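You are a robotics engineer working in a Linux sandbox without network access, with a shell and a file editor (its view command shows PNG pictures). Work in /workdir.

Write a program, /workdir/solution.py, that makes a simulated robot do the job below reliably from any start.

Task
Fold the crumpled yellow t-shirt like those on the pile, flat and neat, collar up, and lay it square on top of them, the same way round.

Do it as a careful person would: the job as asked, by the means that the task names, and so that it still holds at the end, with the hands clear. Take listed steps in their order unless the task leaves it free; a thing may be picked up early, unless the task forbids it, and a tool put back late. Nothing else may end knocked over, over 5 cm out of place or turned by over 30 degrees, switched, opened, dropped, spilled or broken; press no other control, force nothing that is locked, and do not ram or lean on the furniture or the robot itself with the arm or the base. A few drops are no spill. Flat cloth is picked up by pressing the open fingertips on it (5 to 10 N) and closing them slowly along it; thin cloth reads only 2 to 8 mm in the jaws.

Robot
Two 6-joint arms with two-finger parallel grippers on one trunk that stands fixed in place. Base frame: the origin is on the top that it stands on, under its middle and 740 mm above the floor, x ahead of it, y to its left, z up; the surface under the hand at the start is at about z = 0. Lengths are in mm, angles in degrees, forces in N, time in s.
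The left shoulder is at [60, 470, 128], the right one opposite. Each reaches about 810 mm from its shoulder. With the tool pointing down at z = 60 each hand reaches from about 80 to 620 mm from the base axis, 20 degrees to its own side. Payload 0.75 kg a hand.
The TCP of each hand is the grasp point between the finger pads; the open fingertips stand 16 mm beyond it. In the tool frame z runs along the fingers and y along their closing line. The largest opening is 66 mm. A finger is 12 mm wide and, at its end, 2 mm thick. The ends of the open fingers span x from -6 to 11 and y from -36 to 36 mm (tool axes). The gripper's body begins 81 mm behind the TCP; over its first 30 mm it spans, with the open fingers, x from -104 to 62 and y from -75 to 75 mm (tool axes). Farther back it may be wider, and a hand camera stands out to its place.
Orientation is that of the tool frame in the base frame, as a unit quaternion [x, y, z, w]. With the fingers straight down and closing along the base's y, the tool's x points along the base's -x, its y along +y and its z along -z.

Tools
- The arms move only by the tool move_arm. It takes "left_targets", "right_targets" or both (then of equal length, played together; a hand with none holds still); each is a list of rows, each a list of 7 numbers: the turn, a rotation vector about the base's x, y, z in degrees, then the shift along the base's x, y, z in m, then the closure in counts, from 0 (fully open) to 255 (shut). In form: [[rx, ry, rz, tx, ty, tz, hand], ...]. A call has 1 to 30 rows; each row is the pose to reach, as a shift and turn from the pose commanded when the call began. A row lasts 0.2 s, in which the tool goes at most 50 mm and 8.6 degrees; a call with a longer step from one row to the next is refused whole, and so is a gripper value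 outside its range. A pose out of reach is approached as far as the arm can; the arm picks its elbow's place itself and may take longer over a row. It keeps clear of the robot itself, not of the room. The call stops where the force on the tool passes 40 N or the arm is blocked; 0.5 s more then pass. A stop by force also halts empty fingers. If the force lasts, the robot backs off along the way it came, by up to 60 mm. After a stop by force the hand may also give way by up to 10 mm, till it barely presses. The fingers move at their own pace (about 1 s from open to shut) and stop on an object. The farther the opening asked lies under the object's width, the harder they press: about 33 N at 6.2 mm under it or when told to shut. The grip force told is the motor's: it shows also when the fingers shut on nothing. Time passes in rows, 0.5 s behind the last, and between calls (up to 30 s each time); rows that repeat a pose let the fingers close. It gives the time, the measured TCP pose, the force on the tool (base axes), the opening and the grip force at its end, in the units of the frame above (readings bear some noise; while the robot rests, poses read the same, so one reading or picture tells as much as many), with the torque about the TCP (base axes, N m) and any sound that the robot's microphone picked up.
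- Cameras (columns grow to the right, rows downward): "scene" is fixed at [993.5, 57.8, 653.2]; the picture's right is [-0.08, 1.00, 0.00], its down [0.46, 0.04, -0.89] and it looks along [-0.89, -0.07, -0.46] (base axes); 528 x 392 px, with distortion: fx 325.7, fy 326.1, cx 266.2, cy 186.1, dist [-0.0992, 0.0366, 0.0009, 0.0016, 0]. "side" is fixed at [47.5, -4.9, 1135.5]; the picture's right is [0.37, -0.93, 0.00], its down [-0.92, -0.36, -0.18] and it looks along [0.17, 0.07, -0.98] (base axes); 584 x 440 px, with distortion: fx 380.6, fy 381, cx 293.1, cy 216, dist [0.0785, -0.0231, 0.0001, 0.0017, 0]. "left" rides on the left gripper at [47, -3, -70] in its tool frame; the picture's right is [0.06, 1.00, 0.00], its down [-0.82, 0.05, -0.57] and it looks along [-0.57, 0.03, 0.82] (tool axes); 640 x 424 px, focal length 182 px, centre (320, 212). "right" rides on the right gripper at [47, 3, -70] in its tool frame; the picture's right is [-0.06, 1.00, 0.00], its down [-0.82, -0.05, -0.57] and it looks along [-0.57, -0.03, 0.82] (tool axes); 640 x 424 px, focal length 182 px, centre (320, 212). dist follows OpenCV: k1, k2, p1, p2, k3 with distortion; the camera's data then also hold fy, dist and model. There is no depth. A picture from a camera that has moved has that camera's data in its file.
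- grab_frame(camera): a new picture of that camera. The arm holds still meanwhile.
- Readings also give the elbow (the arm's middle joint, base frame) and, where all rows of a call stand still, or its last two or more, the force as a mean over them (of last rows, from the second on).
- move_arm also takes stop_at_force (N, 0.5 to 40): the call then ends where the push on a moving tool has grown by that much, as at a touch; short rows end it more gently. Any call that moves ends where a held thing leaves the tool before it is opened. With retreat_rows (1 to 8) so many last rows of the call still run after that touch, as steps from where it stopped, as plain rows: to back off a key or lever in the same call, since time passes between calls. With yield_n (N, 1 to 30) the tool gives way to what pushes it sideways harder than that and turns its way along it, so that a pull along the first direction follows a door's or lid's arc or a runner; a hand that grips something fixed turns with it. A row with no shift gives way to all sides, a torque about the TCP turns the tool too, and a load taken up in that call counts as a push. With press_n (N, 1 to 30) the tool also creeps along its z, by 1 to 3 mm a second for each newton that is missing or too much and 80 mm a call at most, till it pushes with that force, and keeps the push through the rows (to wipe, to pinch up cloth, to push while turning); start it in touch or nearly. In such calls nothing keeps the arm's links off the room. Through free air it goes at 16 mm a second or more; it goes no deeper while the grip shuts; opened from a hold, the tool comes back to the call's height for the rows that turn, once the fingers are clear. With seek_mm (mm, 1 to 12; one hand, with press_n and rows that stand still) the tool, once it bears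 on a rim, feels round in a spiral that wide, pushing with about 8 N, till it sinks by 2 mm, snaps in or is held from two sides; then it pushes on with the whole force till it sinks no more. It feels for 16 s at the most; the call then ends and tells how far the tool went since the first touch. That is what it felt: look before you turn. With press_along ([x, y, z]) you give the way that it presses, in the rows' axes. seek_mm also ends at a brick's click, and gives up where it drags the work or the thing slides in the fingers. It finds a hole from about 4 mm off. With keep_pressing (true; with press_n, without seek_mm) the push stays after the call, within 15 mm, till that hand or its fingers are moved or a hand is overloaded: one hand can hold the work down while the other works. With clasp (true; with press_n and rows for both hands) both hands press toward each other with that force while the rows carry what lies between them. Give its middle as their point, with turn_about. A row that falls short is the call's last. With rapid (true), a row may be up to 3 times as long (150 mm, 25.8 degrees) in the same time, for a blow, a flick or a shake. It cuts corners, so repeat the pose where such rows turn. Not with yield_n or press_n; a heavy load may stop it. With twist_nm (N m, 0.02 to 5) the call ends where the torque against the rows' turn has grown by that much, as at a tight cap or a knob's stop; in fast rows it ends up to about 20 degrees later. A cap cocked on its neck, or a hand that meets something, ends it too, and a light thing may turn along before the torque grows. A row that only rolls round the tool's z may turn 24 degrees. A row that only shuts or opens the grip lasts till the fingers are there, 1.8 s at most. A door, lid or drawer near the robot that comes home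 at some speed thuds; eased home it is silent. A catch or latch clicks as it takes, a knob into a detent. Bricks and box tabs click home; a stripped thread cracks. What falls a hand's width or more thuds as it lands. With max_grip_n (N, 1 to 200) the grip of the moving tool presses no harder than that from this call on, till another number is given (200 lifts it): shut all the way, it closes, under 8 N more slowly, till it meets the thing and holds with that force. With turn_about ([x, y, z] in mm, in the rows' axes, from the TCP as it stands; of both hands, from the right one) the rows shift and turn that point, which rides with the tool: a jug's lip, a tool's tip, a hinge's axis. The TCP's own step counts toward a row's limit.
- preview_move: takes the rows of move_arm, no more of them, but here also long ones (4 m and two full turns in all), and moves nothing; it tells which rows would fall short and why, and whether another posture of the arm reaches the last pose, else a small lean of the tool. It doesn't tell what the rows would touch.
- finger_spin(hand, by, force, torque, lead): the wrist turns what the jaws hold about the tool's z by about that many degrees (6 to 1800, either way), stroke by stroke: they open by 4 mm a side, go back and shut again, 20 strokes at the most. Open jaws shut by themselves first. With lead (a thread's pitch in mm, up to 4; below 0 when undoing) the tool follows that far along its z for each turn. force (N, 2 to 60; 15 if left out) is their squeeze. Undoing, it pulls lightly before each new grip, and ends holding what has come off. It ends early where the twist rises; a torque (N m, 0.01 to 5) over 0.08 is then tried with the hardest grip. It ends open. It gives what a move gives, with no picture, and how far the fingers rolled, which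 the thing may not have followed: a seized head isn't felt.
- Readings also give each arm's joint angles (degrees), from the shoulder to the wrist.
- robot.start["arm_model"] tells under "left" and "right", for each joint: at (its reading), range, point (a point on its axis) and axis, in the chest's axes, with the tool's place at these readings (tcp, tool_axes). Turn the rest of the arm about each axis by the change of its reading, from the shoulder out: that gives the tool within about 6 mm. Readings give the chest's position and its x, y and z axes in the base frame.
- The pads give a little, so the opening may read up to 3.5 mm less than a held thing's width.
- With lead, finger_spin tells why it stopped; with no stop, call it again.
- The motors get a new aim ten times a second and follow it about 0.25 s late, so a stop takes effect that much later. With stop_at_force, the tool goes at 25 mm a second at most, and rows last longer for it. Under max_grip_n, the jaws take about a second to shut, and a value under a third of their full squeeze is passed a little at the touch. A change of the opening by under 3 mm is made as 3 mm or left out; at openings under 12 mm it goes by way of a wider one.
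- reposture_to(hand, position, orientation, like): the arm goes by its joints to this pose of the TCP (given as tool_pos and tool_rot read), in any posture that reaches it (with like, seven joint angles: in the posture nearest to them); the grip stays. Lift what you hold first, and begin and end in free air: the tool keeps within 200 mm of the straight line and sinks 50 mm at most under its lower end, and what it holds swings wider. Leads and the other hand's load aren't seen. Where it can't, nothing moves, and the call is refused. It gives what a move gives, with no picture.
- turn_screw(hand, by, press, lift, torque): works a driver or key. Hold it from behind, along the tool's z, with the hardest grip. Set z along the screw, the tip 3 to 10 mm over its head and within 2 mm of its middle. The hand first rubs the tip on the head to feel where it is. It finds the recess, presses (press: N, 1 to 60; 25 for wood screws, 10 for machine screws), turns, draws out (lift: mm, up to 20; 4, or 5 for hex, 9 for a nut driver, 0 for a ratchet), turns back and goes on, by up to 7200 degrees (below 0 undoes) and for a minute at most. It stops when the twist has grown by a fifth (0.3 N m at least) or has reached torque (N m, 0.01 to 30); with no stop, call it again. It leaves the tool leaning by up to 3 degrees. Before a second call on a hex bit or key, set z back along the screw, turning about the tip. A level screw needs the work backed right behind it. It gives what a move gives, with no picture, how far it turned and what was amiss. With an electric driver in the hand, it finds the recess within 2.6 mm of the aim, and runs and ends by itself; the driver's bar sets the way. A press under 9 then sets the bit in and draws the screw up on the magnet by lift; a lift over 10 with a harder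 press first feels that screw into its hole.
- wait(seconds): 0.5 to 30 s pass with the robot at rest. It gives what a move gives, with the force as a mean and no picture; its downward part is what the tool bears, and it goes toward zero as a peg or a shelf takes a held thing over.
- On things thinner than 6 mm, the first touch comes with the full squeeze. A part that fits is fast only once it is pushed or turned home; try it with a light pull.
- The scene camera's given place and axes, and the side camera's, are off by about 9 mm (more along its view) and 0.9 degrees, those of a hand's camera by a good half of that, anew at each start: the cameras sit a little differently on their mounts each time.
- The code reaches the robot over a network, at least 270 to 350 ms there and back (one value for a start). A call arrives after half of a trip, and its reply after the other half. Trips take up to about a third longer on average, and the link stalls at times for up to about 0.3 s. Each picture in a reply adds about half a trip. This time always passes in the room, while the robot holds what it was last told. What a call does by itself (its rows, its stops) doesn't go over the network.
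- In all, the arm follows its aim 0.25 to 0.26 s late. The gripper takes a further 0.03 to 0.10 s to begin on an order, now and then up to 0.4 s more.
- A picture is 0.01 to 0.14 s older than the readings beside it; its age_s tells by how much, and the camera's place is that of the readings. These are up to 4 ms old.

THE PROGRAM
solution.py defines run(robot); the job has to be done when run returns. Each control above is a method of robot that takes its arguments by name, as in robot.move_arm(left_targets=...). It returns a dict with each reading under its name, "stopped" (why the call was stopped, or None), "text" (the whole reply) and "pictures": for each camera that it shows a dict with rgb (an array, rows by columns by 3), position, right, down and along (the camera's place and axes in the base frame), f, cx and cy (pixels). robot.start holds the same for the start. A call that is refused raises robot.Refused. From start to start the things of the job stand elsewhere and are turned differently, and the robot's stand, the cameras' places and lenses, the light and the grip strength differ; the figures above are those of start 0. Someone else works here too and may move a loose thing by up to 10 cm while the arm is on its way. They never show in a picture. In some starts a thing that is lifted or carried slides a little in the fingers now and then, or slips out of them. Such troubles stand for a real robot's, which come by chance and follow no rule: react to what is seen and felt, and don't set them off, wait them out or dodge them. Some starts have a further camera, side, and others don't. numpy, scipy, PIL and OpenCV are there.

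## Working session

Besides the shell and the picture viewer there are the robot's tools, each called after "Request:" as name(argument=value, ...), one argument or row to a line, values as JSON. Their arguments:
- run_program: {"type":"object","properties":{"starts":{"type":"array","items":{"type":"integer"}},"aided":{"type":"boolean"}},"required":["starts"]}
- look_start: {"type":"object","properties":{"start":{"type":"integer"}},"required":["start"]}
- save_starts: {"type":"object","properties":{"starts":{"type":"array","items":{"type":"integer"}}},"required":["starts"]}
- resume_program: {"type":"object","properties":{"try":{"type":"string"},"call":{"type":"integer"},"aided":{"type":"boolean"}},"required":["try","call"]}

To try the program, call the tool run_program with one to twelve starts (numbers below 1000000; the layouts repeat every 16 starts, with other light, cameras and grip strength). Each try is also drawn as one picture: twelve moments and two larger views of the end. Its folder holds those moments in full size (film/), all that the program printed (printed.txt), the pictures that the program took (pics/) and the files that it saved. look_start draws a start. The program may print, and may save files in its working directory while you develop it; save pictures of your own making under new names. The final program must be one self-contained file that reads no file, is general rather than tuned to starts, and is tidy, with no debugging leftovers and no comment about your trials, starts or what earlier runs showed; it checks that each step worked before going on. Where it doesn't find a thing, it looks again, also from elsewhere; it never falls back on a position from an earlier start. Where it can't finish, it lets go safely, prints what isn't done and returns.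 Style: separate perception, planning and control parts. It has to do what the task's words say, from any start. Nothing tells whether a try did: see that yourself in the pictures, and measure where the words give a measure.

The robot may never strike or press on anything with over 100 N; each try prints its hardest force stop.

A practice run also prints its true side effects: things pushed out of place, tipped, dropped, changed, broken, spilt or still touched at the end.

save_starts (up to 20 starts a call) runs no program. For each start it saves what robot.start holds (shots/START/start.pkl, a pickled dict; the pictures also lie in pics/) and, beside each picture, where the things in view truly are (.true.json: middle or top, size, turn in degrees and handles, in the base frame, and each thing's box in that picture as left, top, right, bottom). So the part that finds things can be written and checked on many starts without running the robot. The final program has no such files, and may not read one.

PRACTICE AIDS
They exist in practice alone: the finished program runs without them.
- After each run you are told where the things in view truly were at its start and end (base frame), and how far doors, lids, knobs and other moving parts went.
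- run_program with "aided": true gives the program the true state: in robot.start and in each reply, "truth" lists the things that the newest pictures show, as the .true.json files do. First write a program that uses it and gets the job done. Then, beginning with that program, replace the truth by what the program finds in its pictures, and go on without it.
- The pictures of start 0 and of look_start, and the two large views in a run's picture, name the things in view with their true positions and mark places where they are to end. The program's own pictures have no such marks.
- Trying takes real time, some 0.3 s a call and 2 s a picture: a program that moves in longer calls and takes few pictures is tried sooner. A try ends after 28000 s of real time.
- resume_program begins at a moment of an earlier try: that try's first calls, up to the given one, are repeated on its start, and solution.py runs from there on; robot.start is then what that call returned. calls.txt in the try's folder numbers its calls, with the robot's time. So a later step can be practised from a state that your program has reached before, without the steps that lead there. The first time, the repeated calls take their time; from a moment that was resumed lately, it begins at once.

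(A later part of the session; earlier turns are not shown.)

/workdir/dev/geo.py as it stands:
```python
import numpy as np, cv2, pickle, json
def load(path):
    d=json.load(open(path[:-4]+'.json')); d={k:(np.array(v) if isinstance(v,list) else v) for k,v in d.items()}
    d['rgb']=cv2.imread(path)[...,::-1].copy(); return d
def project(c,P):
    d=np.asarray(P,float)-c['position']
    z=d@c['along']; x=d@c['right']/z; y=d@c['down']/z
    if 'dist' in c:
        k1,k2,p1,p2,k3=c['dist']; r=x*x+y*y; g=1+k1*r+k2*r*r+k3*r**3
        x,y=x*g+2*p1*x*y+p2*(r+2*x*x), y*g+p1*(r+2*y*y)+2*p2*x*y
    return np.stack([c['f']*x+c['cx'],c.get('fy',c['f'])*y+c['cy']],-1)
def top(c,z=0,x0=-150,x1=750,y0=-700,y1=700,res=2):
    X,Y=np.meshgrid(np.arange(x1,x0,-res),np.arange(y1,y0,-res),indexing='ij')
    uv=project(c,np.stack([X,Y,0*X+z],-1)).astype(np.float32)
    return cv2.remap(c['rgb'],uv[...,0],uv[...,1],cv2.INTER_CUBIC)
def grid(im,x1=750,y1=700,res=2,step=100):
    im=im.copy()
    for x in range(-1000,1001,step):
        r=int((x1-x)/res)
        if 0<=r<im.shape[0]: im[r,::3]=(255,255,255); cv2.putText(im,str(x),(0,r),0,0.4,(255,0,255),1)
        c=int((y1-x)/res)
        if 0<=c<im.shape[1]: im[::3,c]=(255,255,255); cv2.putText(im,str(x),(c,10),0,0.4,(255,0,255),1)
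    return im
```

```bash
cd /workdir; for s in 16 18 19 20 21 22 23 24 25 26 27; do echo "== $s"; grep -E "VARIANT|STRIP|HOVER|PRESS|SHUT|HUNG|RESULT|SETB" runs/015_start$s/log.txt | cut -c1-260; done; ls runs/015_start16/pics | tail -30; cat dev/zoom.py
```

```text
== 16
VARIANT depth 6 comb True
STRIP [102.  12.] 17 [-75.  76.] [-75.  75.] [-75.  74.] [-73.  76.] [-75.  75.] neck [ -2. 434.] []
HOVER (array([293., 117.,  30., -73.,  13., -42.]), array([0., 0., 3.]), array([ 2., -1.,  2.]), 65.5) (array([320.,  30.,  30., 107.,  -8.,  27.]), array([-1.,  1.,  2.]), array([0., 1., 3.]), 66.1)
PRESS (array([293., 117.,  -6., -73.,   8., -42.]), array([-0., -0., 10.]), array([-6.,  6., 15.]), 65.3) (array([321.,  29.,  -6., 107.,  -8.,  27.]), array([-1.,  1.,  8.]), array([-0.,  1.,  8.]), 65.9)
SHUT (array([293., 117.,  15., -73.,  13., -42.]), array([-1.,  2., -4.]), array([ 2., -3., -3.]), 7.6) (array([321.,  29.,  15., 107.,  -8.,  27.]), array([ -0.,  -5., -13.]), array([ 1.,  2., -0.]), 7.7)
HUNG (array([ 324., -204.,  220.,  -89.,    6.,  -59.]), array([ -1.,   2., -14.]), array([-8., 13., -3.]), 7.2) (array([ 326., -300.,  220.,   91.,   -0.,   28.]), array([ 4.,  0., -3.]), array([6., 2., 2.]), 7.6)
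RESULT [-8.  6.] 1 [194. 213.] 0.85 neck [-16. 105.] rise 24 []
== 18
VARIANT depth 20 comb True
STRIP [86. 47.] 11 [-88.  83.] [-87.  88.] [-87.  87.] [-89.  88.] [-89.  90.] neck [  4. 436.] []
HOVER (array([285., 144.,  30., -79.,   9., -47.]), array([-2.,  2.,  2.]), array([ 1., -0.,  2.]), 65.6) (array([306.,  29.,  30., 101.,  -3.,  16.]), array([ 1., -0.,  2.]), array([0., 3., 3.]), 66.0)
PRESS (array([287., 142., -20., -79.,   9., -37.]), array([ 2., -8., 23.]), array([-8., 12., 30.]), 66.0) (array([306.,  29., -20., 101.,  -3.,  21.]), array([ 4.,  6., 23.]), array([ 1.,  1., 24.]), 66.0)
SHUT (array([287., 142.,  15., -79.,   9., -47.]), array([-2.,  1., -5.]), array([ 5., -4., -4.]), 6.2) (array([306.,  29.,  15., 101.,  -3.,  16.]), array([ 0., -6., -4.]), array([-5., -8., -0.]), 6.8)
HUNG (array([ 324., -191.,  210.,  -89.,    6.,  -53.]), array([ -2.,   2., -11.]), array([-6., 11., -4.]), 5.2) (array([ 326., -309.,  210.,   91.,   -0.,   16.]), array([ 3., -1., -2.]), array([6., 2., 1.]), 5.6)
RESULT [-10.  -2.] 0 [208. 212.] 0.91 neck [ 14. 108.] rise 15 ["the shirt is not the pile's size"]
== 19
VARIANT depth 6 comb False
STRIP [104.   5.] 15 [-80.  83.] [-82.  83.] [-83.  81.] [-79.  78.] [-76.  78.] neck [  2. 436.] []
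HOVER (array([297., 112.,  30., -75.,  12., -42.]), array([-1.,  0.,  4.]), array([ 1., -1.,  2.]), 65.9) (array([325.,  11.,  30., 105.,  -5.,  19.]), array([-2., -1.,  4.]), array([1., 2., 2.]), 65.9)
PRESS (array([298., 111.,  -6., -75.,   7., -47.]), array([-1., -0.,  5.]), array([-3.,  4., 10.]), 65.9) (array([327.,  12.,  -6., 105.,  -5.,  19.]), array([-1.,  0., 10.]), array([ 1., -0., 11.]), 65.9)
SHUT (array([298., 111.,  15., -75.,  12., -42.]), array([-4.,  3., -7.]), array([ 4., -3., -2.]), 4.4) (array([327.,  12.,  15., 105.,  -5.,  19.]), array([ -5.,  -5., -10.]), array([2., 3., 0.]), 5.9)
HUNG (array([ 279., -202.,  259.,  -89.,    0.,  -59.]), array([ -3.,  -3., -11.]), array([ 2., -5.,  4.]), 4.4) (array([ 280., -310.,  259.,   91.,   -0.,   20.]), array([ 0.,  2., -1.]), array([5., 2., 2.]), 5.9)
RESULT [-1.  8.] 0 [195. 222.] 0.84 neck [ -8. 105.] rise 28 ['the shirt is not square']
== 20
VARIANT depth 13 comb False
STRIP [100.  42.] 13 [-81.  90.] [-83.  80.] [-82.  81.] [-81.  80.] [-80.  82.] neck [  0. 432.] []
HOVER (array([292., 140.,  30., -77.,  11., -47.]), array([-1.,  3.,  2.]), array([-0., -0.,  3.]), 65.8) (array([317.,  35.,  30., 103.,  -4.,  16.]), array([-2., -2.,  2.]), array([-0.,  1.,  3.]), 66.0)
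PRESS (array([293., 138., -13., -77.,   6., -47.]), array([-1., -1., 10.]), array([-6.,  6., 17.]), 65.3) (array([318.,  37., -13., 103.,  -4.,  16.]), array([-0.,  2., 12.]), array([-2., -3., 13.]), 65.8)
SHUT (array([293., 138.,  15., -77.,   6., -47.]), array([-4.,  4., -8.]), array([ 2., -1., -5.]), 33.4) (array([318.,  37.,  15., 103.,  -4.,  16.]), array([ -4.,  -5., -13.]), array([-2., -1., -2.]), 29.0)
SETBACK in fold_and_stack : the shirt slipped from the left hand
== 21
VARIANT depth 20 comb False
STRIP [98. 22.] 14 [-87.  89.] [-87.  88.] [-86.  85.] [-87.  87.] [-87.  89.] neck [  8. 433.] []
HOVER (array([288., 130.,  30., -76.,  11., -43.]), array([-3.,  0.,  2.]), array([0., 0., 1.]), 66.0) (array([316.,  18.,  30., 104.,  -4.,  16.]), array([-1., -2.,  3.]), array([1., 2., 3.]), 65.8)
PRESS (array([290., 130., -20., -76.,  11., -38.]), array([ 4., -7., 24.]), array([-8., 12., 32.]), 66.0) (array([318.,  19., -20., 104.,  -4.,  21.]), array([ 1.,  6., 22.]), array([-0., -1., 22.]), 66.0)
SHUT (array([290., 130.,  15., -76.,  11., -43.]), array([-2.,  2., -6.]), array([ 2., -4., -4.]), 4.0) (array([318.,  19.,  15., 104.,  -4.,  16.]), array([-2., -4., -5.]), array([-2., -5.,  1.]), 2.0)
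HUNG (array([ 279., -191.,  256.,  -89.,    6.,  -54.]), array([  0.,   3., -11.]), array([-5., 11., -4.]), 4.0) (array([ 281., -308.,  256.,   91.,   -0.,   16.]), array([ 3.,  3., -0.]), array([5., 3., 3.]), 2.0)
RESULT [-8.  9.] -1 [218. 234.] 0.82 neck [ 14. 118.] rise 29 ["the shirt is not the pile's size", "the shirt's edges are off the pile's", 'the shirt is not square']
== 22
VARIANT depth 6 comb True
STRIP [114.  13.] 17 [-84.  85.] [-85.  85.] [-86.  86.] [-84.  85.] [-82.  85.] neck [  0. 436.] []
HOVER (array([300., 129.,  30., -73.,  13., -42.]), array([ 3.,  2., -1.]), array([1., 1., 2.]), 66.0) (array([333.,  18.,  30., 107.,  -5.,  15.]), array([ 3.,  2., -1.]), array([-0.,  2.,  2.]), 66.0)
PRESS (array([297., 127.,  -6., -73.,   8., -42.]), array([1., 1., 4.]), array([-4.,  4., 10.]), 65.6) (array([330.,  17.,  -6., 107.,  -5.,  15.]), array([4., 0., 6.]), array([ 3.,  2., 12.]), 65.6)
SHUT (array([297., 127.,  15., -73.,  13., -42.]), array([-0.,  3., -6.]), array([ 4., -4., -3.]), 1.8) (array([330.,  17.,  15., 107.,  -5.,  15.]), array([ -0.,  -5., -13.]), array([ 1.,  1., -0.]), 7.6)
HUNG (array([ 324., -195.,  205.,  -89.,    6.,  -54.]), array([  1.,   0., -11.]), array([-3.,  4., -1.]), 1.6) (array([ 326., -313.,  205.,   91.,   -0.,   16.]), array([ 5.,  1., -3.]), array([6., 2., 0.]), 7.6)
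RESULT [-20.   6.] -4 [211. 232.] 0.82 neck [-24. 110.] rise 23 ["the shirt is not the pile's size", "the shirt's edges are off the pile's", 'the shirt is not square', 'the collar is not in the middle']
== 23
VARIANT depth 13 comb True
STRIP [101.  14.] 12 [-86.  85.] [-85.  86.] [-86.  86.] [-86.  86.] [-90.  90.] neck [  2. 434.] []
HOVER (array([296., 116.,  30., -78.,  10., -47.]), array([1., 1., 4.]), array([1., 0., 2.]), 65.9) (array([321.,   2.,  30., 102.,  -3.,  16.]), array([-2., -2.,  2.]), array([1., 2., 2.]), 65.9)
PRESS (array([295., 115., -13., -78.,   5., -47.]), array([ 3., -3., 17.]), array([-7.,  6., 22.]), 65.5) (array([322.,   4., -13., 102.,  -3.,  16.]), array([ 0.,  2., 13.]), array([-2., -2., 14.]), 65.5)
SHUT (array([295., 115.,  15., -78.,   5., -47.]), array([-1.,  3., -5.]), array([ 3., -2., -3.]), 7.4) (array([322.,   4.,  15., 102.,  -3.,  16.]), array([ -4.,  -5., -13.]), array([ 1.,  3., -1.]), 8.5)
HUNG (array([ 326., -199.,  207.,  -89.,    1.,  -58.]), array([  1.,   4., -13.]), array([-7., 11., -2.]), 7.0) (array([ 328., -317.,  207.,   91.,   -0.,   16.]), array([ 4.,  0., -1.]), array([5., 3., 0.]), 6.3)
RESULT [-10. -12.] -1 [204. 208.] 0.9 neck [  2. 105.] rise 21 []
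== 24
VARIANT depth 20 comb True
STRIP [100.  14.] 13 [-85.  85.] [-84.  85.] [-82.  83.] [-82.  77.] [-80.  87.] neck [  8. 434.] []
HOVER (array([293., 114.,  30., -77.,  11., -47.]), array([1., 1., 1.]), array([-0., -0.,  2.]), 65.9) (array([317.,   8.,  30., 103.,  -4.,  16.]), array([-0., -1.,  2.]), array([0., 0., 2.]), 65.7)
PRESS (array([292., 112., -20., -77.,   1., -42.]), array([ 3., -3., 16.]), array([-6.,  7., 21.]), 65.4) (array([318.,   9., -20., 103.,  -4.,  21.]), array([ 5.,  8., 28.]), array([ 0., -2., 28.]), 65.9)
SHUT (array([292., 112.,  15., -77.,  11., -42.]), array([-1.,  2., -7.]), array([ 2., -4., -2.]), 4.6) (array([318.,   9.,  15., 103.,  -4.,  21.]), array([-3., -4., -3.]), array([-3., -5.,  0.]), 7.8)
HUNG (array([ 324., -194.,  214.,  -89.,    1.,  -58.]), array([  1.,   1., -11.]), array([-5., 10., -1.]), 4.6) (array([ 327., -305.,  214.,   91.,   -0.,   16.]), array([ 3.,  2., -3.]), array([5., 4., 1.]), 7.8)
RESULT [-1.  5.] 0 [211. 211.] 0.88 neck [  0. 106.] rise 21 ["the shirt is not the pile's size"]
== 25
VARIANT depth 6 comb True
STRIP [107.  19.] 15 [-86.  82.] [-82.  84.] [-81.  82.] [-83.  82.] [-84.  86.] neck [  2. 436.] []
HOVER (array([297., 126.,  30., -75.,  11., -42.]), array([-0.,  0.,  3.]), array([ 2., -0.,  2.]), 66.1) (array([325.,  22.,  30., 105.,  -5.,  19.]), array([-1., -3.,  1.]), array([2., 2., 4.]), 65.8)
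PRESS (array([297., 125.,  -6., -75.,   6., -42.]), array([-2.,  0.,  6.]), array([-6.,  4., 10.]), 65.8) (array([325.,  24.,  -6., 105.,  -5.,  19.]), array([ 1., -1.,  4.]), array([1., 1., 3.]), 65.5)
SHUT (array([297., 125.,  15., -75.,  11., -42.]), array([-2.,  3., -5.]), array([ 4., -5., -3.]), 0.0) (array([325.,  24.,  15., 105.,  -5.,  19.]), array([ -3.,  -5., -14.]), array([-2., -1., -4.]), 6.2)
SETBACK in fold_and_stack : the shirt slipped from the left hand
== 26
VARIANT depth 13 comb True
STRIP [111.  14.] 17 [-88.  91.] [-89.  89.] [-86.  82.] [-84.  85.] [-84.  93.] neck [  2. 430.] []
HOVER (array([293., 125.,  30., -73.,  13., -42.]), array([ 3., -0.,  2.]), array([ 1., -0.,  1.]), 65.5) (array([325.,  18.,  30., 107.,  -5.,  15.]), array([-1., -0.,  5.]), array([2., 2., 3.]), 65.9)
PRESS (array([291., 125., -13., -73.,   8., -42.]), array([ 2., -2., 10.]), array([-5.,  5., 15.]), 65.2) (array([326.,  19., -13., 107., -10.,  15.]), array([ 0.,  2., 13.]), array([-6., -8., 13.]), 65.2)
SHUT (array([291., 125.,  15., -73.,  13., -42.]), array([-1.,  3., -6.]), array([ 4., -3., -4.]), 4.2) (array([326.,  19.,  15., 107.,  -5.,  15.]), array([ -2.,  -4., -13.]), array([ 5.,  9., -0.]), 16.1)
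HUNG (array([ 324., -191.,  212.,  -89.,    6.,  -54.]), array([ -3.,   2., -11.]), array([-6., 10., -3.]), 4.2) (array([ 327., -307.,  212.,   91.,   -0.,   16.]), array([ 3.,  0., -3.]), array([5., 3., 1.]), 8.0)
RESULT [ 1. -2.] -1 [213. 210.] 0.91 neck [-16. 108.] rise 15 ["the shirt is not the pile's size"]
== 27
VARIANT depth 20 comb True
STRIP [94. 10.] 11 [-83.  88.] [-88.  90.] [-92.  89.] [-94.  92.] [-94. 100.] neck [ 14. 432.] []
HOVER (array([285., 111.,  30., -79.,  10., -47.]), array([-2.,  1.,  3.]), array([-0.,  1.,  2.]), 65.8) (array([310., -11.,  30., 101.,  -3.,  16.]), array([-4., -1.,  7.]), array([1., 1., 2.]), 65.5)
PRESS (array([287., 110., -20., -79.,  -0., -42.]), array([ 2., -6., 24.]), array([-9.,  8., 26.]), 65.0) (array([313., -10., -20., 101.,  -3.,  16.]), array([-1.,  4., 26.]), array([-1., -4., 22.]), 65.5)
SHUT (array([287., 110.,  15., -79.,  10., -42.]), array([-1.,  1., -4.]), array([ 1., -4., -3.]), 7.0) (array([313., -10.,  15., 101.,  -3.,  16.]), array([-4., -6., -6.]), array([ 2.,  3., -1.]), 6.7)
HUNG (array([ 323., -192.,  208.,  -89.,    6.,  -53.]), array([-4.,  2., -9.]), array([-6., 10., -3.]), 6.7) (array([ 326., -319.,  208.,   91.,   -0.,   16.]), array([2., 1., 4.]), array([5., 3., 0.]), 6.2)
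RESULT [-0. -6.] 7 [216. 221.] 0.94 neck [ -2. 113.] rise 11 ["the shirt is not the pile's size"]
062_left.json
062_left.png
063_right.json
063_right.png
065_left.json
065_left.png
066_right.json
066_right.png
067_side.json
067_side.png
070_left.json
070_left.png
071_right.json
071_right.png
072_side.json
072_side.png
074_scene.json
074_scene.png
076_scene.json
076_scene.png
077_side.json
077_side.png
079_side.json
079_side.png
083_scene.json
083_scene.png
084_side.json
084_side.png
086_right.json
086_right.png
import sys, glob, os; sys.path.insert(0,'/workdir/dev')
import geo
from lib import *
# zoom.py out cols x0,x1,y0,y1,res,z  run:start:call ...
out, cols = sys.argv[1], int(sys.argv[2]); x0,x1,y0,y1,res,z = map(float, sys.argv[3].split(',')); ims=[]
for a in sys.argv[4:]:
    r,s,c = a.split(':'); d=f'/workdir/runs/{r}_start{s}/pics'; fs=sorted(glob.glob(d+'/*_side.png'))
    p0=geo.load(fs[1]); cam=Camera(p0); cam.calibrate(p0['rgb']); p=geo.load(fs[int(c)] if c[0] in '-+' else f'{d}/{int(c):03d}_side.png')
    X,Y=np.meshgrid(np.arange(x1,x0,-res),np.arange(y1,y0,-res),indexing='ij'); uv=cam.project(np.dstack([X,Y,0*X+z])).astype(np.float32)
    im=cv2.remap(p['rgb'],uv[...,0],uv[...,1],cv2.INTER_CUBIC)
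    for g in range(-600,700,50):
        if x0<g<x1: im[int((x1-g)/res),::6]=255; cv2.putText(im,str(g),(0,int((x1-g)/res)),0,.3,(0,0,0))
        if y0<g<y1: im[::6,int((y1-g)/res)]=255; cv2.putText(im,str(g),(int((y1-g)/res),8),0,.3,(0,0,0))
    cv2.putText(im,a,(30,im.shape[0]-4),0,.45,(255,255,255)); ims.append(im)
ims+=[0*ims[0]]*(-len(ims)%cols)
cv2.imwrite(out,np.vstack([np.hstack(ims[i:i+cols]) for i in range(0,len(ims),cols)])[...,::-1])
```

```bash
cd /workdir; rm -f view/*.png; A=""; for s in 16 19 20 21 25 23; do if [ $s = 20 -o $s = 25 ]; then A="$A 015:$s:-4 015:$s:-2 015:$s:-1"; else A="$A 015:$s:-7 015:$s:-5 015:$s:-4"; fi; done; python3 dev/zoom.py view/a.png 6 50,590,-150,300,1.7,6 $A; cat dev/prof.py; python3 dev/zoom.py view/b.png 5 -30,290,-400,-100,1.0,85 015:16:-1 015:18:-1 015:19:-1 015:21:-1 015:22:-1 015:23:-1 015:24:-1 015:26:-1 015:27:-1 015:16:0
```

```text
import sys, glob, cv2, numpy as np, json
run=sys.argv[1]; ims=[]; N=int(sys.argv[2])
for s in sys.argv[3:]:
    d=f'/workdir/runs/{run}_start{s}/pics'; sc=sorted(glob.glob(d+'/*_scene.png'))[1:]
    j=json.load(open(sc[0][:-4]+'.json'))
    # hanging cloth rectified on the plane x=280
    sys.path.insert(0,'/workdir/dev'); import geo, sol
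    p=sol.Photo(geo.load(sc[0])); Z,Y=np.meshgrid(np.arange(320,20,-1.),np.arange(-385,-120,1.),indexing='ij'); uv=p.project(np.dstack([0*Y+285,Y,Z]),np.zeros(6)).astype(np.float32)
    im=cv2.remap(p.data['rgb'],uv[...,0],uv[...,1],cv2.INTER_CUBIC)[...,::-1].copy(); im[::6,35::50]=255; cv2.putText(im,s,(2,15),0,.6,(0,0,255),2); ims.append(im)
ims+=[0*ims[0]]*(-len(ims)%6)
cv2.imwrite('/workdir/view/a.png',np.vstack([np.hstack(ims[i:i+6]) for i in range(0,len(ims),6)]))
```

View /workdir/view/a.png

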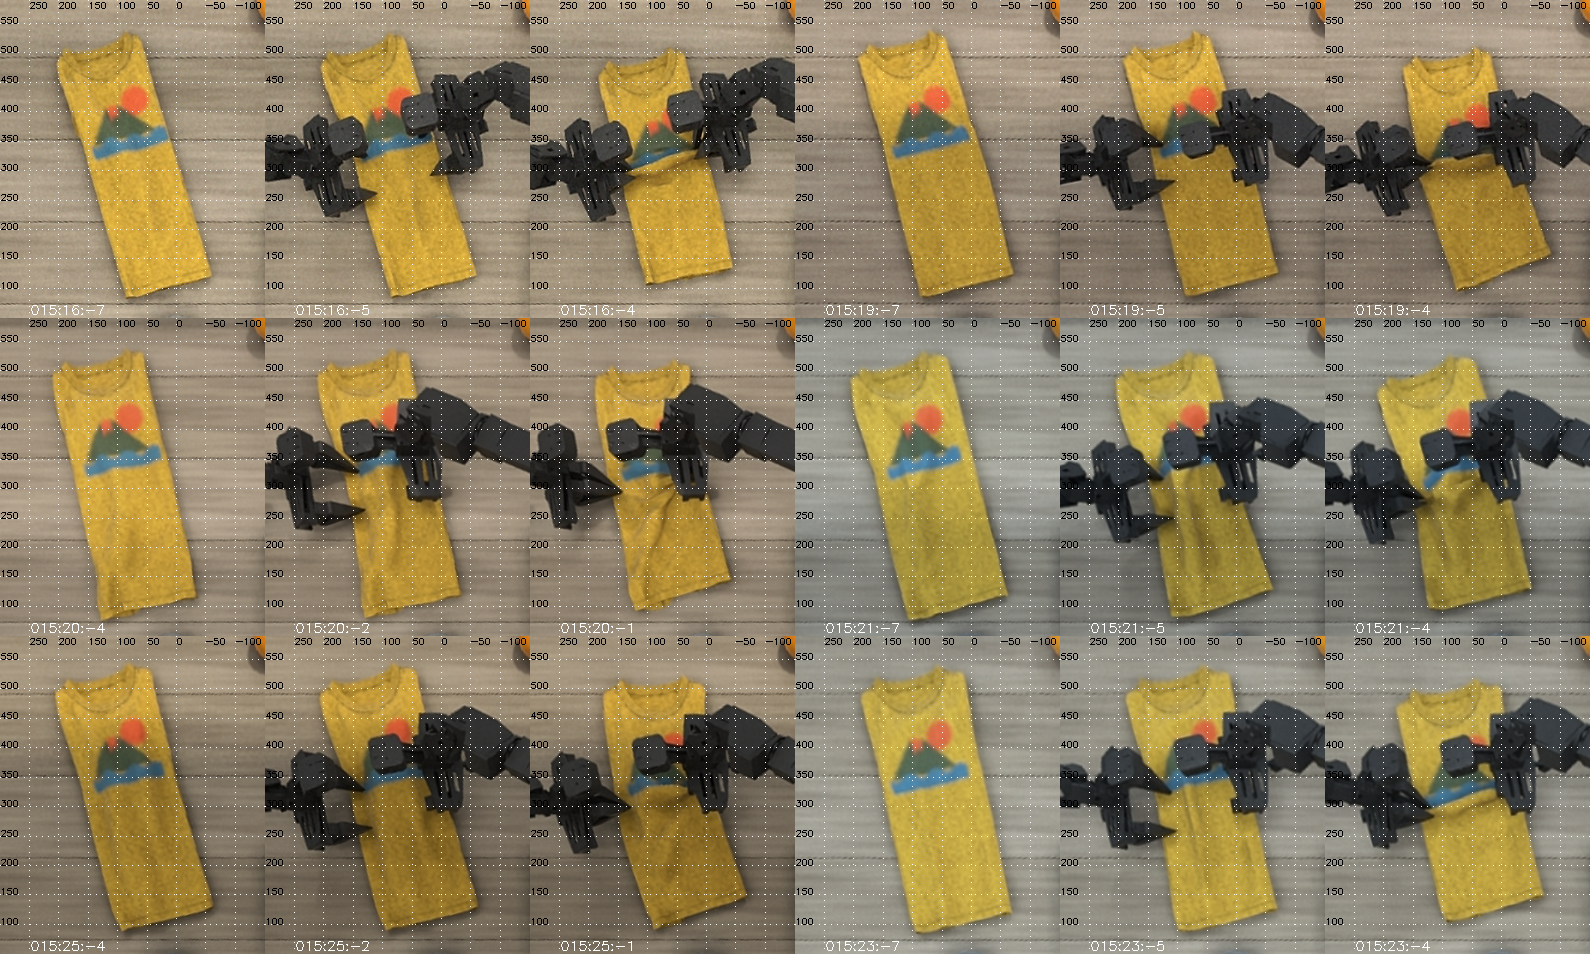

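View /workdir/view/b.png

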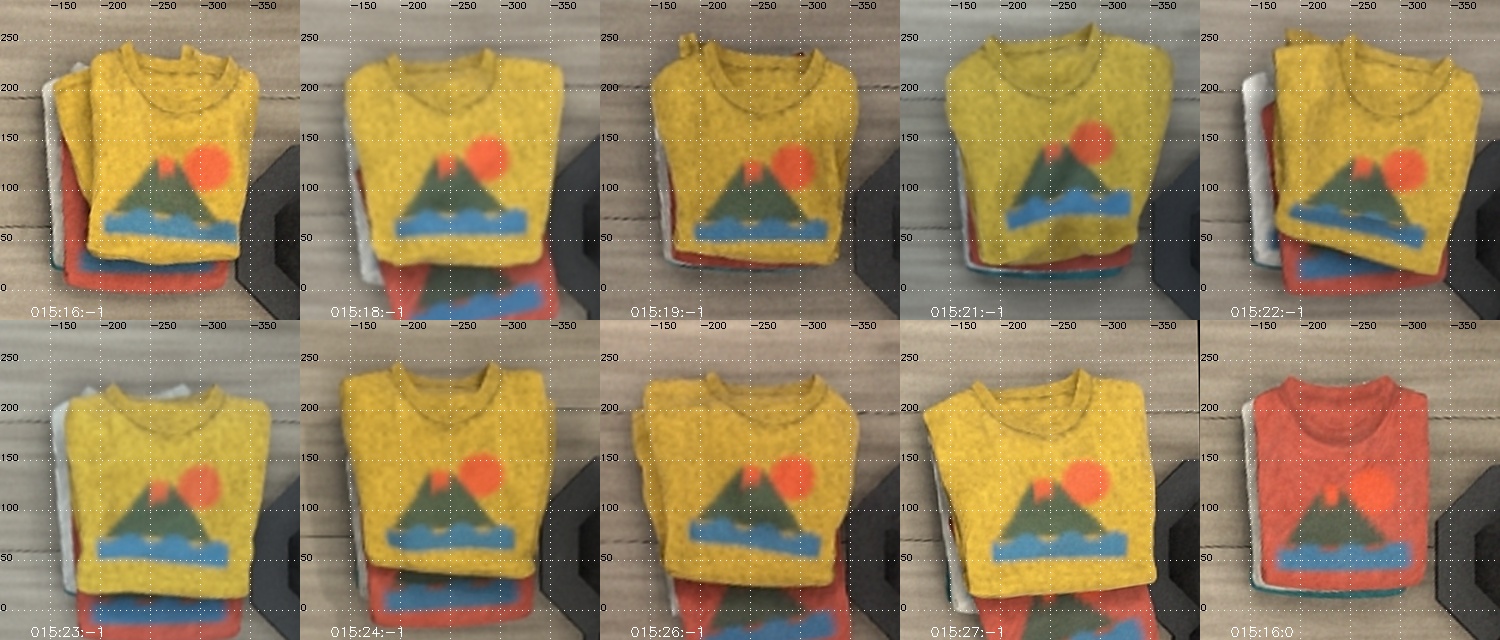

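```bash
cd /workdir; ls -la --time-style=+%H:%M dev/*.py | awk '{print $5,$6,$7}' | tr '\n' ';'; echo; for f in dev/v*.py dev/p[0-9]*.py; do [ -f $f ] && { echo "== $f: $(grep -E '^def |^#|"""' $f | cut -c1-110 | tr '\n' '|' | cut -c1-600)"; }; done; ls runs | sed 's/_start.*//' | uniq -c | tr '\n' ' '; cat dev/wrap.py; cat dev/mock.py
```

```text
183 00:41 dev/build.py;11556 21:22 dev/cloth.py;780 20:20 dev/col.py;3992 19:49 dev/ctl.py;729 22:22 dev/data.py;128 00:45 dev/ed.py;3081 19:52 dev/exp.py;13176 20:39 dev/exp1.py;12336 21:31 dev/exp2.py;9786 22:35 dev/exp3.py;1919 23:14 dev/exp4.py;11550 23:47 dev/exp5.py;478 00:31 dev/exp6.py;1191 19:49 dev/geo.py;5699 20:16 dev/jit.py;28206 00:31 dev/lib.py;76 00:42 dev/m1.py;12502 00:42 dev/mock.py;807 20:13 dev/mont.py;442 20:25 dev/oct.py;816 02:33 dev/prof.py;482 01:46 dev/prof2.py;822 21:13 dev/sc.py;716 21:07 dev/seq.py;765 01:45 dev/seq2.py;513 19:29 dev/sheet.py;54938 02:35 dev/sol.py;2530 00:42 dev/spy.py;982 23:08 dev/stages.py;800 19:42 dev/tab.py;980 00:30 dev/tband.py;968 20:28 dev/tcal.py;1318 01:50 dev/tchange.py;1095 23:50 dev/tcover.py;1104 01:52 dev/tf2.py;1269 01:52 dev/tfeas.py;1593 01:49 dev/tline.py;1040 20:29 dev/tmask.py;1615 00:24 dev/tneck.py;1969 00:45 dev/tnew.py;786 23:49 dev/tpile.py;1873 00:35 dev/treg.py;1367 21:30 dev/tshape.py;1249 00:27 dev/tstereo.py;1914 01:12 dev/v13.py;1714 01:53 dev/v14.py;1671 02:35 dev/v15.py;2311 20:40 dev/wrap.py;1163 22:22 dev/zoom.py;
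== dev/v13.py: def pics(*names):|def stack(job, shirt, frame):|def profile(H):|def finish(r, job, strict):|
== dev/v14.py: def pics(*names):|def stack(job, shirt, frame):|def profile(H):|def finish(r, job, strict):|
== dev/v15.py: def pics(*names):|def stack(job, shirt, frame):|
      1 004       4 005      12 006      12 007      12 008      12 009       1 010      12 011      12 012      12 013      12 014      12 015 """Logging wrapper for development runs."""
import os, time, builtins, numpy as np, cv2
np.set_printoptions(precision=0, suppress=True, linewidth=220)
LOG = open('log.txt', 'w', buffering=1)
START = int(''.join(c for c in os.getcwd().split('start')[-1].split('_')[0] if c.isdigit()))
def log(*a): builtins.print(*a, file=LOG)
class Logged:
    def __init__(s, robot):
        s.robot = robot; s.start = robot.start; s.Refused = robot.Refused; s.n = 0; s.t = 0; s.truth = None; s.things = []; s.note(robot.start)
    def note(s, r):
        s.t = r.get('t', s.t); s.cpu = time.process_time()
        for t in r.get('truth', []):
            if 'yellow' in t['name']: s.truth = t
        s.things = r.get('truth', s.things)
    def move_arm(s, **kw):
        t = time.time(); cpu = time.process_time()-s.cpu; r = s.robot.move_arm(**kw); s.n += 1; s.note(r)
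        log('  #%d t=%.1f real=%.0f cpu=%.1f' % (s.n, s.t, time.time()-t, cpu), *[f"| {h[0]} {np.array(r[h+'_tool_pos'])} F{np.array(r[h+'_wrist_force'])} w{r[h+'_gripper_width']}" for h in ('left', 'right') if h+'_targets' in kw], r['stopped'] or '')
        return r
    def grab_frame(s, camera):
        r = s.robot.grab_frame(camera=camera); s.n += 1; s.note(r)
        if s.truth and camera == 'side': log('  #%d pic' % s.n, np.array(s.truth['own_corners']).round().astype(int).tolist(), s.truth['neck'], s.truth['lies_open'], s.truth['top_z'])
        return r
    def __getattr__(s, k):
        def f(**kw):
            r = getattr(s.robot, k)(**kw); s.n += 1; s.note(r); return r
        return f
def px(p): return np.round((np.array((380, 650))-1-(np.asarray(p, float)[..., :2]-(-100., -620.))/2)[..., ::-1]).astype(np.int32)
def draw(robot, rgb, name, lines=(), dots=()):
    im = np.ascontiguousarray(rgb[::-1, ::-1].astype(np.uint8))
    for l, c in zip(lines, [(255, 0, 255), (0, 255, 255), (0, 255, 0), (255, 255, 255)]*3): cv2.polylines(im, [px(l)], True, c, 1)
    for d in dots: cv2.circle(im, tuple(map(int, px(d))), 4, (0, 255, 0), 1)
    t = robot.truth
    if t:
        for k, q in zip(['H1', 'H2', 'S1', 'S2', 'N'], t['own_corners']+[t['neck']]):
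            u = tuple(map(int, px(q))); cv2.circle(im, u, 2, (255, 0, 0), -1); cv2.putText(im, k, u, 0, .4, (0, 0, 255), 1)
    cv2.imwrite(f'v{robot.n:03d}_{name}.png', im[..., ::-1])
"""Mock robot on the local cloth model."""
import sys, os, pickle, json, time, numpy as np, cv2
sys.path.insert(0, '/workdir/dev')
from scipy.spatial.transform import Rotation as R
import cloth, geo, ctl
H = ('left', 'right')
def box(c, M, half):
    s = np.array([[i, j, k] for i in (-1, 1) for j in (-1, 1) for k in (-1, 1)])*half
    v = c + s@M.T
    return v[[[0,1,3],[0,3,2],[4,5,7],[4,7,6],[0,1,5],[0,5,4],[2,3,7],[2,7,6],[0,2,6],[0,6,4],[1,3,7],[1,7,5]]]
def link(a, b, w):
    z = (b-a)/np.linalg.norm(b-a); x = np.cross(z, [0.01, 0.02, 1]); x /= np.linalg.norm(x)
    return box((a+b)/2, np.c_[x, np.cross(z, x), z], [w, w, np.linalg.norm(b-a)/2])
class Mock:
    class Refused(Exception): pass
    def __init__(s, start, seed=0, flat=None, slip=0, true_camera=None, **kw):
        s.rng = np.random.default_rng(seed); s.c = cloth.Cloth(**kw); s.t = 0; s.slip = slip; s.calls = 0
        st = pickle.load(open(f'/workdir/shots/{start}/start.pkl', 'rb')); s.cams = st['pictures']; s.bg = {}; s.true = {}
        y = [t for t in json.load(open(f'/workdir/shots/{start}/pics/000_side.true.json'))['things'] if 'yellow' in t['name']][0]
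        for k in ('side', 'scene'):
            c = s.cams[k]; m = np.zeros(c['rgb'].shape[:2], np.uint8); a = np.linspace(0, 6.28, 30)
            hsv = cv2.cvtColor(c['rgb'], cv2.COLOR_RGB2HSV_FULL)
            cv2.fillConvexPoly(m, cv2.convexHull(np.vstack([geo.project(c, np.c_[y['centre'][0]+145*np.cos(a), y['centre'][1]+145*np.sin(a), 0*a+z]) for z in (0, 60)]).astype(np.int32)), 1)
            q = ((hsv[..., 1] > 100) & (hsv[..., 0] > 22) & (hsv[..., 0] < 45) & (m > 0)).astype(np.uint8); m[:] = 0
            if q.any(): cv2.fillConvexPoly(m, cv2.convexHull(cv2.findNonZero(q)), 1)
            s.bg[k] = cv2.inpaint(c['rgb'], cv2.dilate(m, np.ones((9, 9))), 5, cv2.INPAINT_TELEA)
            s.true[k] = true_camera(c) if true_camera else c
        s.cp = {h: np.array(st[h+'_tool_pos']) for h in H}; s.cr = {h: R.from_quat(st[h+'_tool_rot']) for h in H}
        s.p = dict(s.cp); s.r = dict(s.cr); s.cw = {h: 66. for h in H}; s.w = dict(s.cw); s.hold = {h: None for h in H}; s.F = {h: 0 for h in H}
        s.err = {h: np.r_[s.rng.normal(0, 2.5, 2), 0] for h in H}; s.tex = cloth.texture(); s.quiet = 0; s.frames = []
        c = s.c; a = s.rng.uniform(0, 360)
        if flat is not None:
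            x, yy, a, up = flat; uv = (c.uv-(0, 200))*(1 if up else -1, 1)
            c.X[:] = R.from_euler('z', a-90, degrees=True).apply(np.c_[uv, 0*uv[:, 0]+1.5])+(x, yy, 0)
        else:
            c.X[:] = R.from_euler('z', a, degrees=True).apply(np.c_[(c.uv-(0, 200))*(s.rng.choice([-1, 1]), 1), 0*c.uv[:, 0]+1.5])+(330, 150, 0)
            k = [s.rng.integers(len(c.X))]; p = c.X[k].copy(); top = np.array([[330, 150, 480]]); c.P[5] = 6
            for i in range(90): c.step(k, p+(top-p)*min(1, i/60))
            for i in range(70): c.step(k, top-[20*np.sin(i/6), 20*np.cos(i/9)-20, 400*i/70])
            for i in range(40): c.step()
            c.P[5] = 3; c.X[:, :2] += np.array(y['centre'][:2])+(40, 0)-c.X[:, :2].mean(0); c.V[:] = 0
        s.start = {**st, **s.reply(), 'pictures': {k: s.picture(k) for k in ('side', 'scene')}}
    def truth(s):
        k = s.c.X[s.c.keys].round().tolist()
        return [dict(name='yellow t-shirt', own_corners=k[:4], neck=k[4], lies_open=0, top_z=round(s.c.X[:, 2].max()))]
    def reply(s, stopped=None):
        d = dict(stopped=stopped, text='', t=round(s.t, 1), pictures={}, truth=s.truth())
        for h in H:
            d.update({h+'_tool_pos': s.p[h].round(1).tolist(), h+'_tool_rot': s.r[h].as_quat().tolist(), h+'_wrist_force': [0, 0, round(s.F[h], 1)], h+'_gripper_width': round(s.w[h], 1), h+'_finger_force': 25*(s.cw[h] < 1)})
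        return d
    def support(s, p):
        P = s.c.P; return P[14] if P[10] < p[0] < P[11] and P[12] < p[1] < P[13] else 0
    def tick(s):
        s.t += 0.02; idx = []; tg = []; X = s.c.X; near = False; lost = None
        for h in H:
            s.p[h] = s.p[h]+(s.cp[h]-s.p[h])*0.13; s.r[h] = R.from_rotvec((s.cr[h]*s.r[h].inv()).as_rotvec()*0.13)*s.r[h]
            M = s.r[h].as_matrix(); tip = s.p[h]+16*M[:, 2]; low = tip[2]+min(11*M[2, 0], -6*M[2, 0])-abs(M[2, 1])*s.w[h]/2; fl = s.support(tip)
            loc = (X-s.p[h]-s.err[h])@M; G = s.hold[h]
            under = (np.hypot(*(X[:, :2]-tip[:2]).T) < 14) & (X[:, 2] < fl+30)
            fl += 0 if G or s.cw[h] < 1 else min(under.sum(), 6)*1.
            s.F[h] = max(0, fl-(s.cp[h][2]-s.p[h][2]+low))*2 if low < fl+0.5 else 0
            if low < fl: s.p[h] = s.p[h]+(0, 0, fl-low)
            w0 = s.w[h]; s.w[h] += np.clip(s.cw[h]-w0, -1.4, 1.4)
            if G is None and s.cw[h] < w0-0.5 and w0 > 15 and low < fl+4:
                k = np.nonzero((abs(loc[:, 0]-2.5) < 13) & (abs(loc[:, 1]) < w0/2+4) & (loc[:, 2] > -25))[0]
                if len(k) and w0 > 15: G = s.hold[h] = dict(k=k, loc=loc[k], w0=w0, wmin=min(2+len(k)*0.5, 12), share=1.)
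            if G and s.cw[h] > G['w0']*G['share']+4 and s.w[h] > G['wmin']+5: G = s.hold[h] = None
            if G and s.slip and s.w[h] < G['wmin']+1 and low > 80 and s.rng.random() < s.slip*0.02: G = s.hold[h] = None; lost = h
            if G:
                s.w[h] = max(s.w[h], G['wmin']); f = G['share'] = min(G['share'], s.w[h]/G['w0']); q = G['loc'].copy(); g = np.sqrt(1-f*f)
                up = np.maximum(G['w0']/2-abs(q[:, 1]), 0); lay = 16-q[:, 2]
                q[:, 1] = q[:, 1]*f+np.sign(q[:, 1])*g*(1+0.5*(lay-lay.min())); q[:, 2] -= up*g*0.9
                idx += list(G['k']); tg += list(s.p[h]+s.err[h]+q@M.T)
        if idx or s.quiet < 25:
            s.c.step(np.array(idx, int), np.array(tg)); s.quiet = 0 if idx else s.quiet+1 if np.percentile(abs(s.c.V), 97)/s.c.P[0] < 12 else 0
            if s.quiet == 25: s.c.V[:] = 0
        return lost
    def run_for(s, T):
        for _ in range(round(T/0.02)): s.tick()
    def move_arm(s, left_targets=None, right_targets=None, rapid=False, **kw):
        s.calls += 1; rows = {h: np.array(v, float) for h, v in zip(H, (left_targets, right_targets)) if v is not None}; k = 3 if rapid else 1
        assert len({len(v) for v in rows.values()}) == 1 and all(1 <= len(v) <= 30 for v in rows.values())
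        P = {}; Q = {}; W = {}
        for h, v in rows.items():
            P[h] = np.vstack([s.cp[h], s.cp[h]+1000*v[:, 3:6]]); Q[h] = [s.cr[h]]+[R.from_rotvec(a, degrees=True)*s.cr[h] for a in v[:, :3]]; W[h] = 66*(1-v[:, 6]/255)
            assert np.linalg.norm(np.diff(P[h], axis=0), axis=1).max() <= 50*k and 0 <= v[:, 6].min() and v[:, 6].max() <= 255
            assert max(np.degrees((a*b.inv()).magnitude()) for a, b in zip(Q[h], Q[h][1:])) <= 8.6*k
            for p, q in zip(P[h][1:], Q[h][1:]):
                d, j = ctl.ik(h, p, q)
                if d > 596 or j[1] > 69 or abs(j[4]) > 124 or abs(j[3]) > 110 or abs(j[5]) > 172: print('MOCK reach', h, p, d, j)
        s.run_for(0.16); stopped = None
        for i in range(len(next(iter(rows.values())))):
            for f in np.arange(1, 11)/10:
                for h in rows:
                    s.cp[h] = P[h][i]*(1-f)+P[h][i+1]*f; s.cr[h] = R.from_rotvec((Q[h][i+1]*Q[h][i].inv()).as_rotvec()*f)*Q[h][i]; s.cw[h] = W[h][i]
                lost = s.tick()
                if lost: stopped = f'stopped in row {i} ({lost} hand): the held thing left the tool; the commanded pose is now the measured one'
            if all(np.allclose(P[h][i], P[h][i+1]) for h in rows):
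                for _ in range(50):
                    if all(abs(s.w[h]-s.cw[h]) < 1 or (s.hold[h] and s.w[h] <= s.hold[h]['wmin']) for h in rows): break
                    s.tick()
            if s.hold['left'] and s.hold['right']:
                a, b = s.hold['left']['k'], s.hold['right']['k']
                ex = (np.linalg.norm(s.c.X[a][:, None]-s.c.X[b], axis=2)-np.linalg.norm(s.c.uv[a][:, None]-s.c.uv[b], axis=2)).max()
                if ex > 18: print('MOCK overstretch', round(ex))
            if stopped: break
        s.run_for(0.5)
        if stopped: s.cp = dict(s.p); s.cr = dict(s.r)
        r = s.reply(stopped); s.run_for(0.18); s.frames.append(s.film()); return r
    def wait(s, seconds): s.run_for(seconds); return s.reply()
    def scene_tris(s):
        out = []
        for h in H:
            M = s.r[h].as_matrix(); p = s.p[h]+s.err[h]; w = p-200*M[:, 2]; d, j = ctl.ik(h, s.p[h], s.r[h])
            out += [box(p+M@[2, y*(s.w[h]/2+4), -32], M, [7, 4, 48]) for y in (-1, 1)]+[box(p+M@[0, 0, -97], M, [25, 70, 16]), box(p+M@[-70, 0, -95], M, [25, 22, 16]), link(p-110*M[:, 2], w, 28)]
            if j is not None:
                a, b = np.radians([j[0], j[1]+11.3]); e = ctl.SH[h]+306*np.array([np.sin(b)*np.cos(a), np.sin(b)*np.sin(a), np.cos(b)]); out += [link(e, w, 26), link(ctl.SH[h], e, 20)]
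        return np.vstack(out)
    def render(s, c, bg):
        X, T = s.c.X, s.c.T; tri = np.vstack([X[T], s.scene_tris()]); hh, ww = bg.shape[:2]
        G = cloth.raster(np.concatenate([geo.project(c, tri)*2+0.5, ((tri-c['position'])@c['along'])[..., None]], -1), 2*ww, 2*hh)
        im = cv2.resize(bg, (2*ww, 2*hh)); k = G[..., 1].round().astype(int); im[k >= len(T)] = (52, 52, 54); m = (k >= 0) & (k < len(T))
        k = k[m]; b = np.c_[1-G[m][:, 2]-G[m][:, 3], G[m][:, 2:]]; uv = np.einsum('ij,ijk->ik', b, s.c.uv[T[k]])
        n = np.cross(X[T[:, 1]]-X[T[:, 0]], X[T[:, 2]]-X[T[:, 0]]); vn = 0*X
        for i in range(3): np.add.at(vn, T[:, i], n)
        vn /= np.linalg.norm(vn, axis=1)[:, None]; front = (n*(c['position']-X[T[:, 0]])).sum(1)[k] > 0
        N = np.einsum('ij,ijk->ik', b, vn[T[k]]); u, v = (uv[:, 0]+260).astype(int), uv[:, 1].astype(int).clip(0)
        col = np.where(front[:, None], s.tex[0][v, u], s.tex[1][v, u])*(0.55+0.45*abs(N[:, 2:]))
        z = np.zeros(m.shape, np.float32); z[m] = np.einsum('ij,ij->i', b, X[T[k], 2]); ao = 1-np.clip((cv2.GaussianBlur(z, (0, 0), 5)-z)*0.06, 0, 0.4)
        im[m] = col; im = cv2.resize((im*ao[..., None]).astype(np.float32), (ww, hh), interpolation=cv2.INTER_AREA)
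        return np.clip(cv2.GaussianBlur(im, (0, 0), 0.6)+s.rng.normal(0, 2, im.shape), 0, 255).astype(np.uint8)
    def film(s):
        c = dict(position=np.array([900., 40, 1000]), right=np.array([0, 1., 0]), down=np.array([0.83, 0, -0.558]), along=np.array([-0.558, 0, -0.83]), f=270, cx=160, cy=125)
        bg = np.full((220, 320, 3), 170, np.uint8); P = s.c.P
        cv2.fillPoly(bg, [geo.project(c, [[P[10], P[12], P[14]], [P[11], P[12], P[14]], [P[11], P[13], P[14]], [P[10], P[13], P[14]]]).astype(np.int32)], (190, 80, 70))
        im = s.render(c, bg); cv2.putText(im, '%d %.0fs x%d' % (s.calls, s.t, s.c.N[6]), (42, 34), 0, .45, (0, 0, 0)); return im
    def picture(s, k):
        if k in s.bg: return {**s.cams[k], 'rgb': s.render(s.true[k], s.bg[k])}
        M = s.r[k].as_matrix(); y = 1 if k == 'left' else -1; c = dict(position=s.p[k]+M@[47, -3*y, -70], right=M@[0, 1., 0], down=M@[-.821, 0, -.571], along=M@[-.571, 0, .821], f=182, cx=320, cy=212)
        u, v = np.meshgrid(np.arange(640.), np.arange(424.)); d = ((u-320)/182)[..., None]*c['right']+((v-212)/182)[..., None]*c['down']+c['along']
        P = c['position']+d*((52-c['position'][2])/np.minimum(d[..., 2:], -0.05)); q = geo.project(s.true['side'], P).astype(np.float32)
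        tris, s.scene_tris = s.scene_tris, lambda: np.zeros((0, 3, 3)); im = s.render(c, cv2.remap(s.bg['side'], q[..., 0], q[..., 1], cv2.INTER_LINEAR)); s.scene_tris = tris
        return {**c, 'rgb': im}
    def grab_frame(s, camera): s.calls += 1; s.run_for(0.4); return dict(pictures={camera: s.picture(camera)}, truth=s.truth(), stopped=None, text='')
    def save_film(s, path, cols=6):
        f = [cv2.resize(a[20:200, 40:280], (200, 150), interpolation=cv2.INTER_AREA) for a in s.frames]; cols = 8; f += [0*f[0]]*(-len(f) % cols)
        cv2.imwrite(path, np.vstack([np.hstack(f[i:i+cols]) for i in range(0, len(f), cols)])[..., ::-1])
if __name__ == '__main__':
    import runpy, traceback
    start = int(sys.argv[1]); kw = eval('dict(%s)' % (sys.argv[3] if len(sys.argv) > 3 else '')); d = f'/workdir/mock/m_start{start}'
    os.system(f'rm -rf {d}; mkdir -p {d}'); src = os.path.abspath(sys.argv[2]); os.chdir(d); t = time.time()
    m = Mock(start, **{'seed': start, **kw})
    try: runpy.run_path(src)['run'](m)
    except Exception: traceback.print_exc()
    m.save_film('film.png'); np.save('X.npy', m.c.X); print('mock', start, 'sim', round(m.t), 'real', round(time.time()-t))
```

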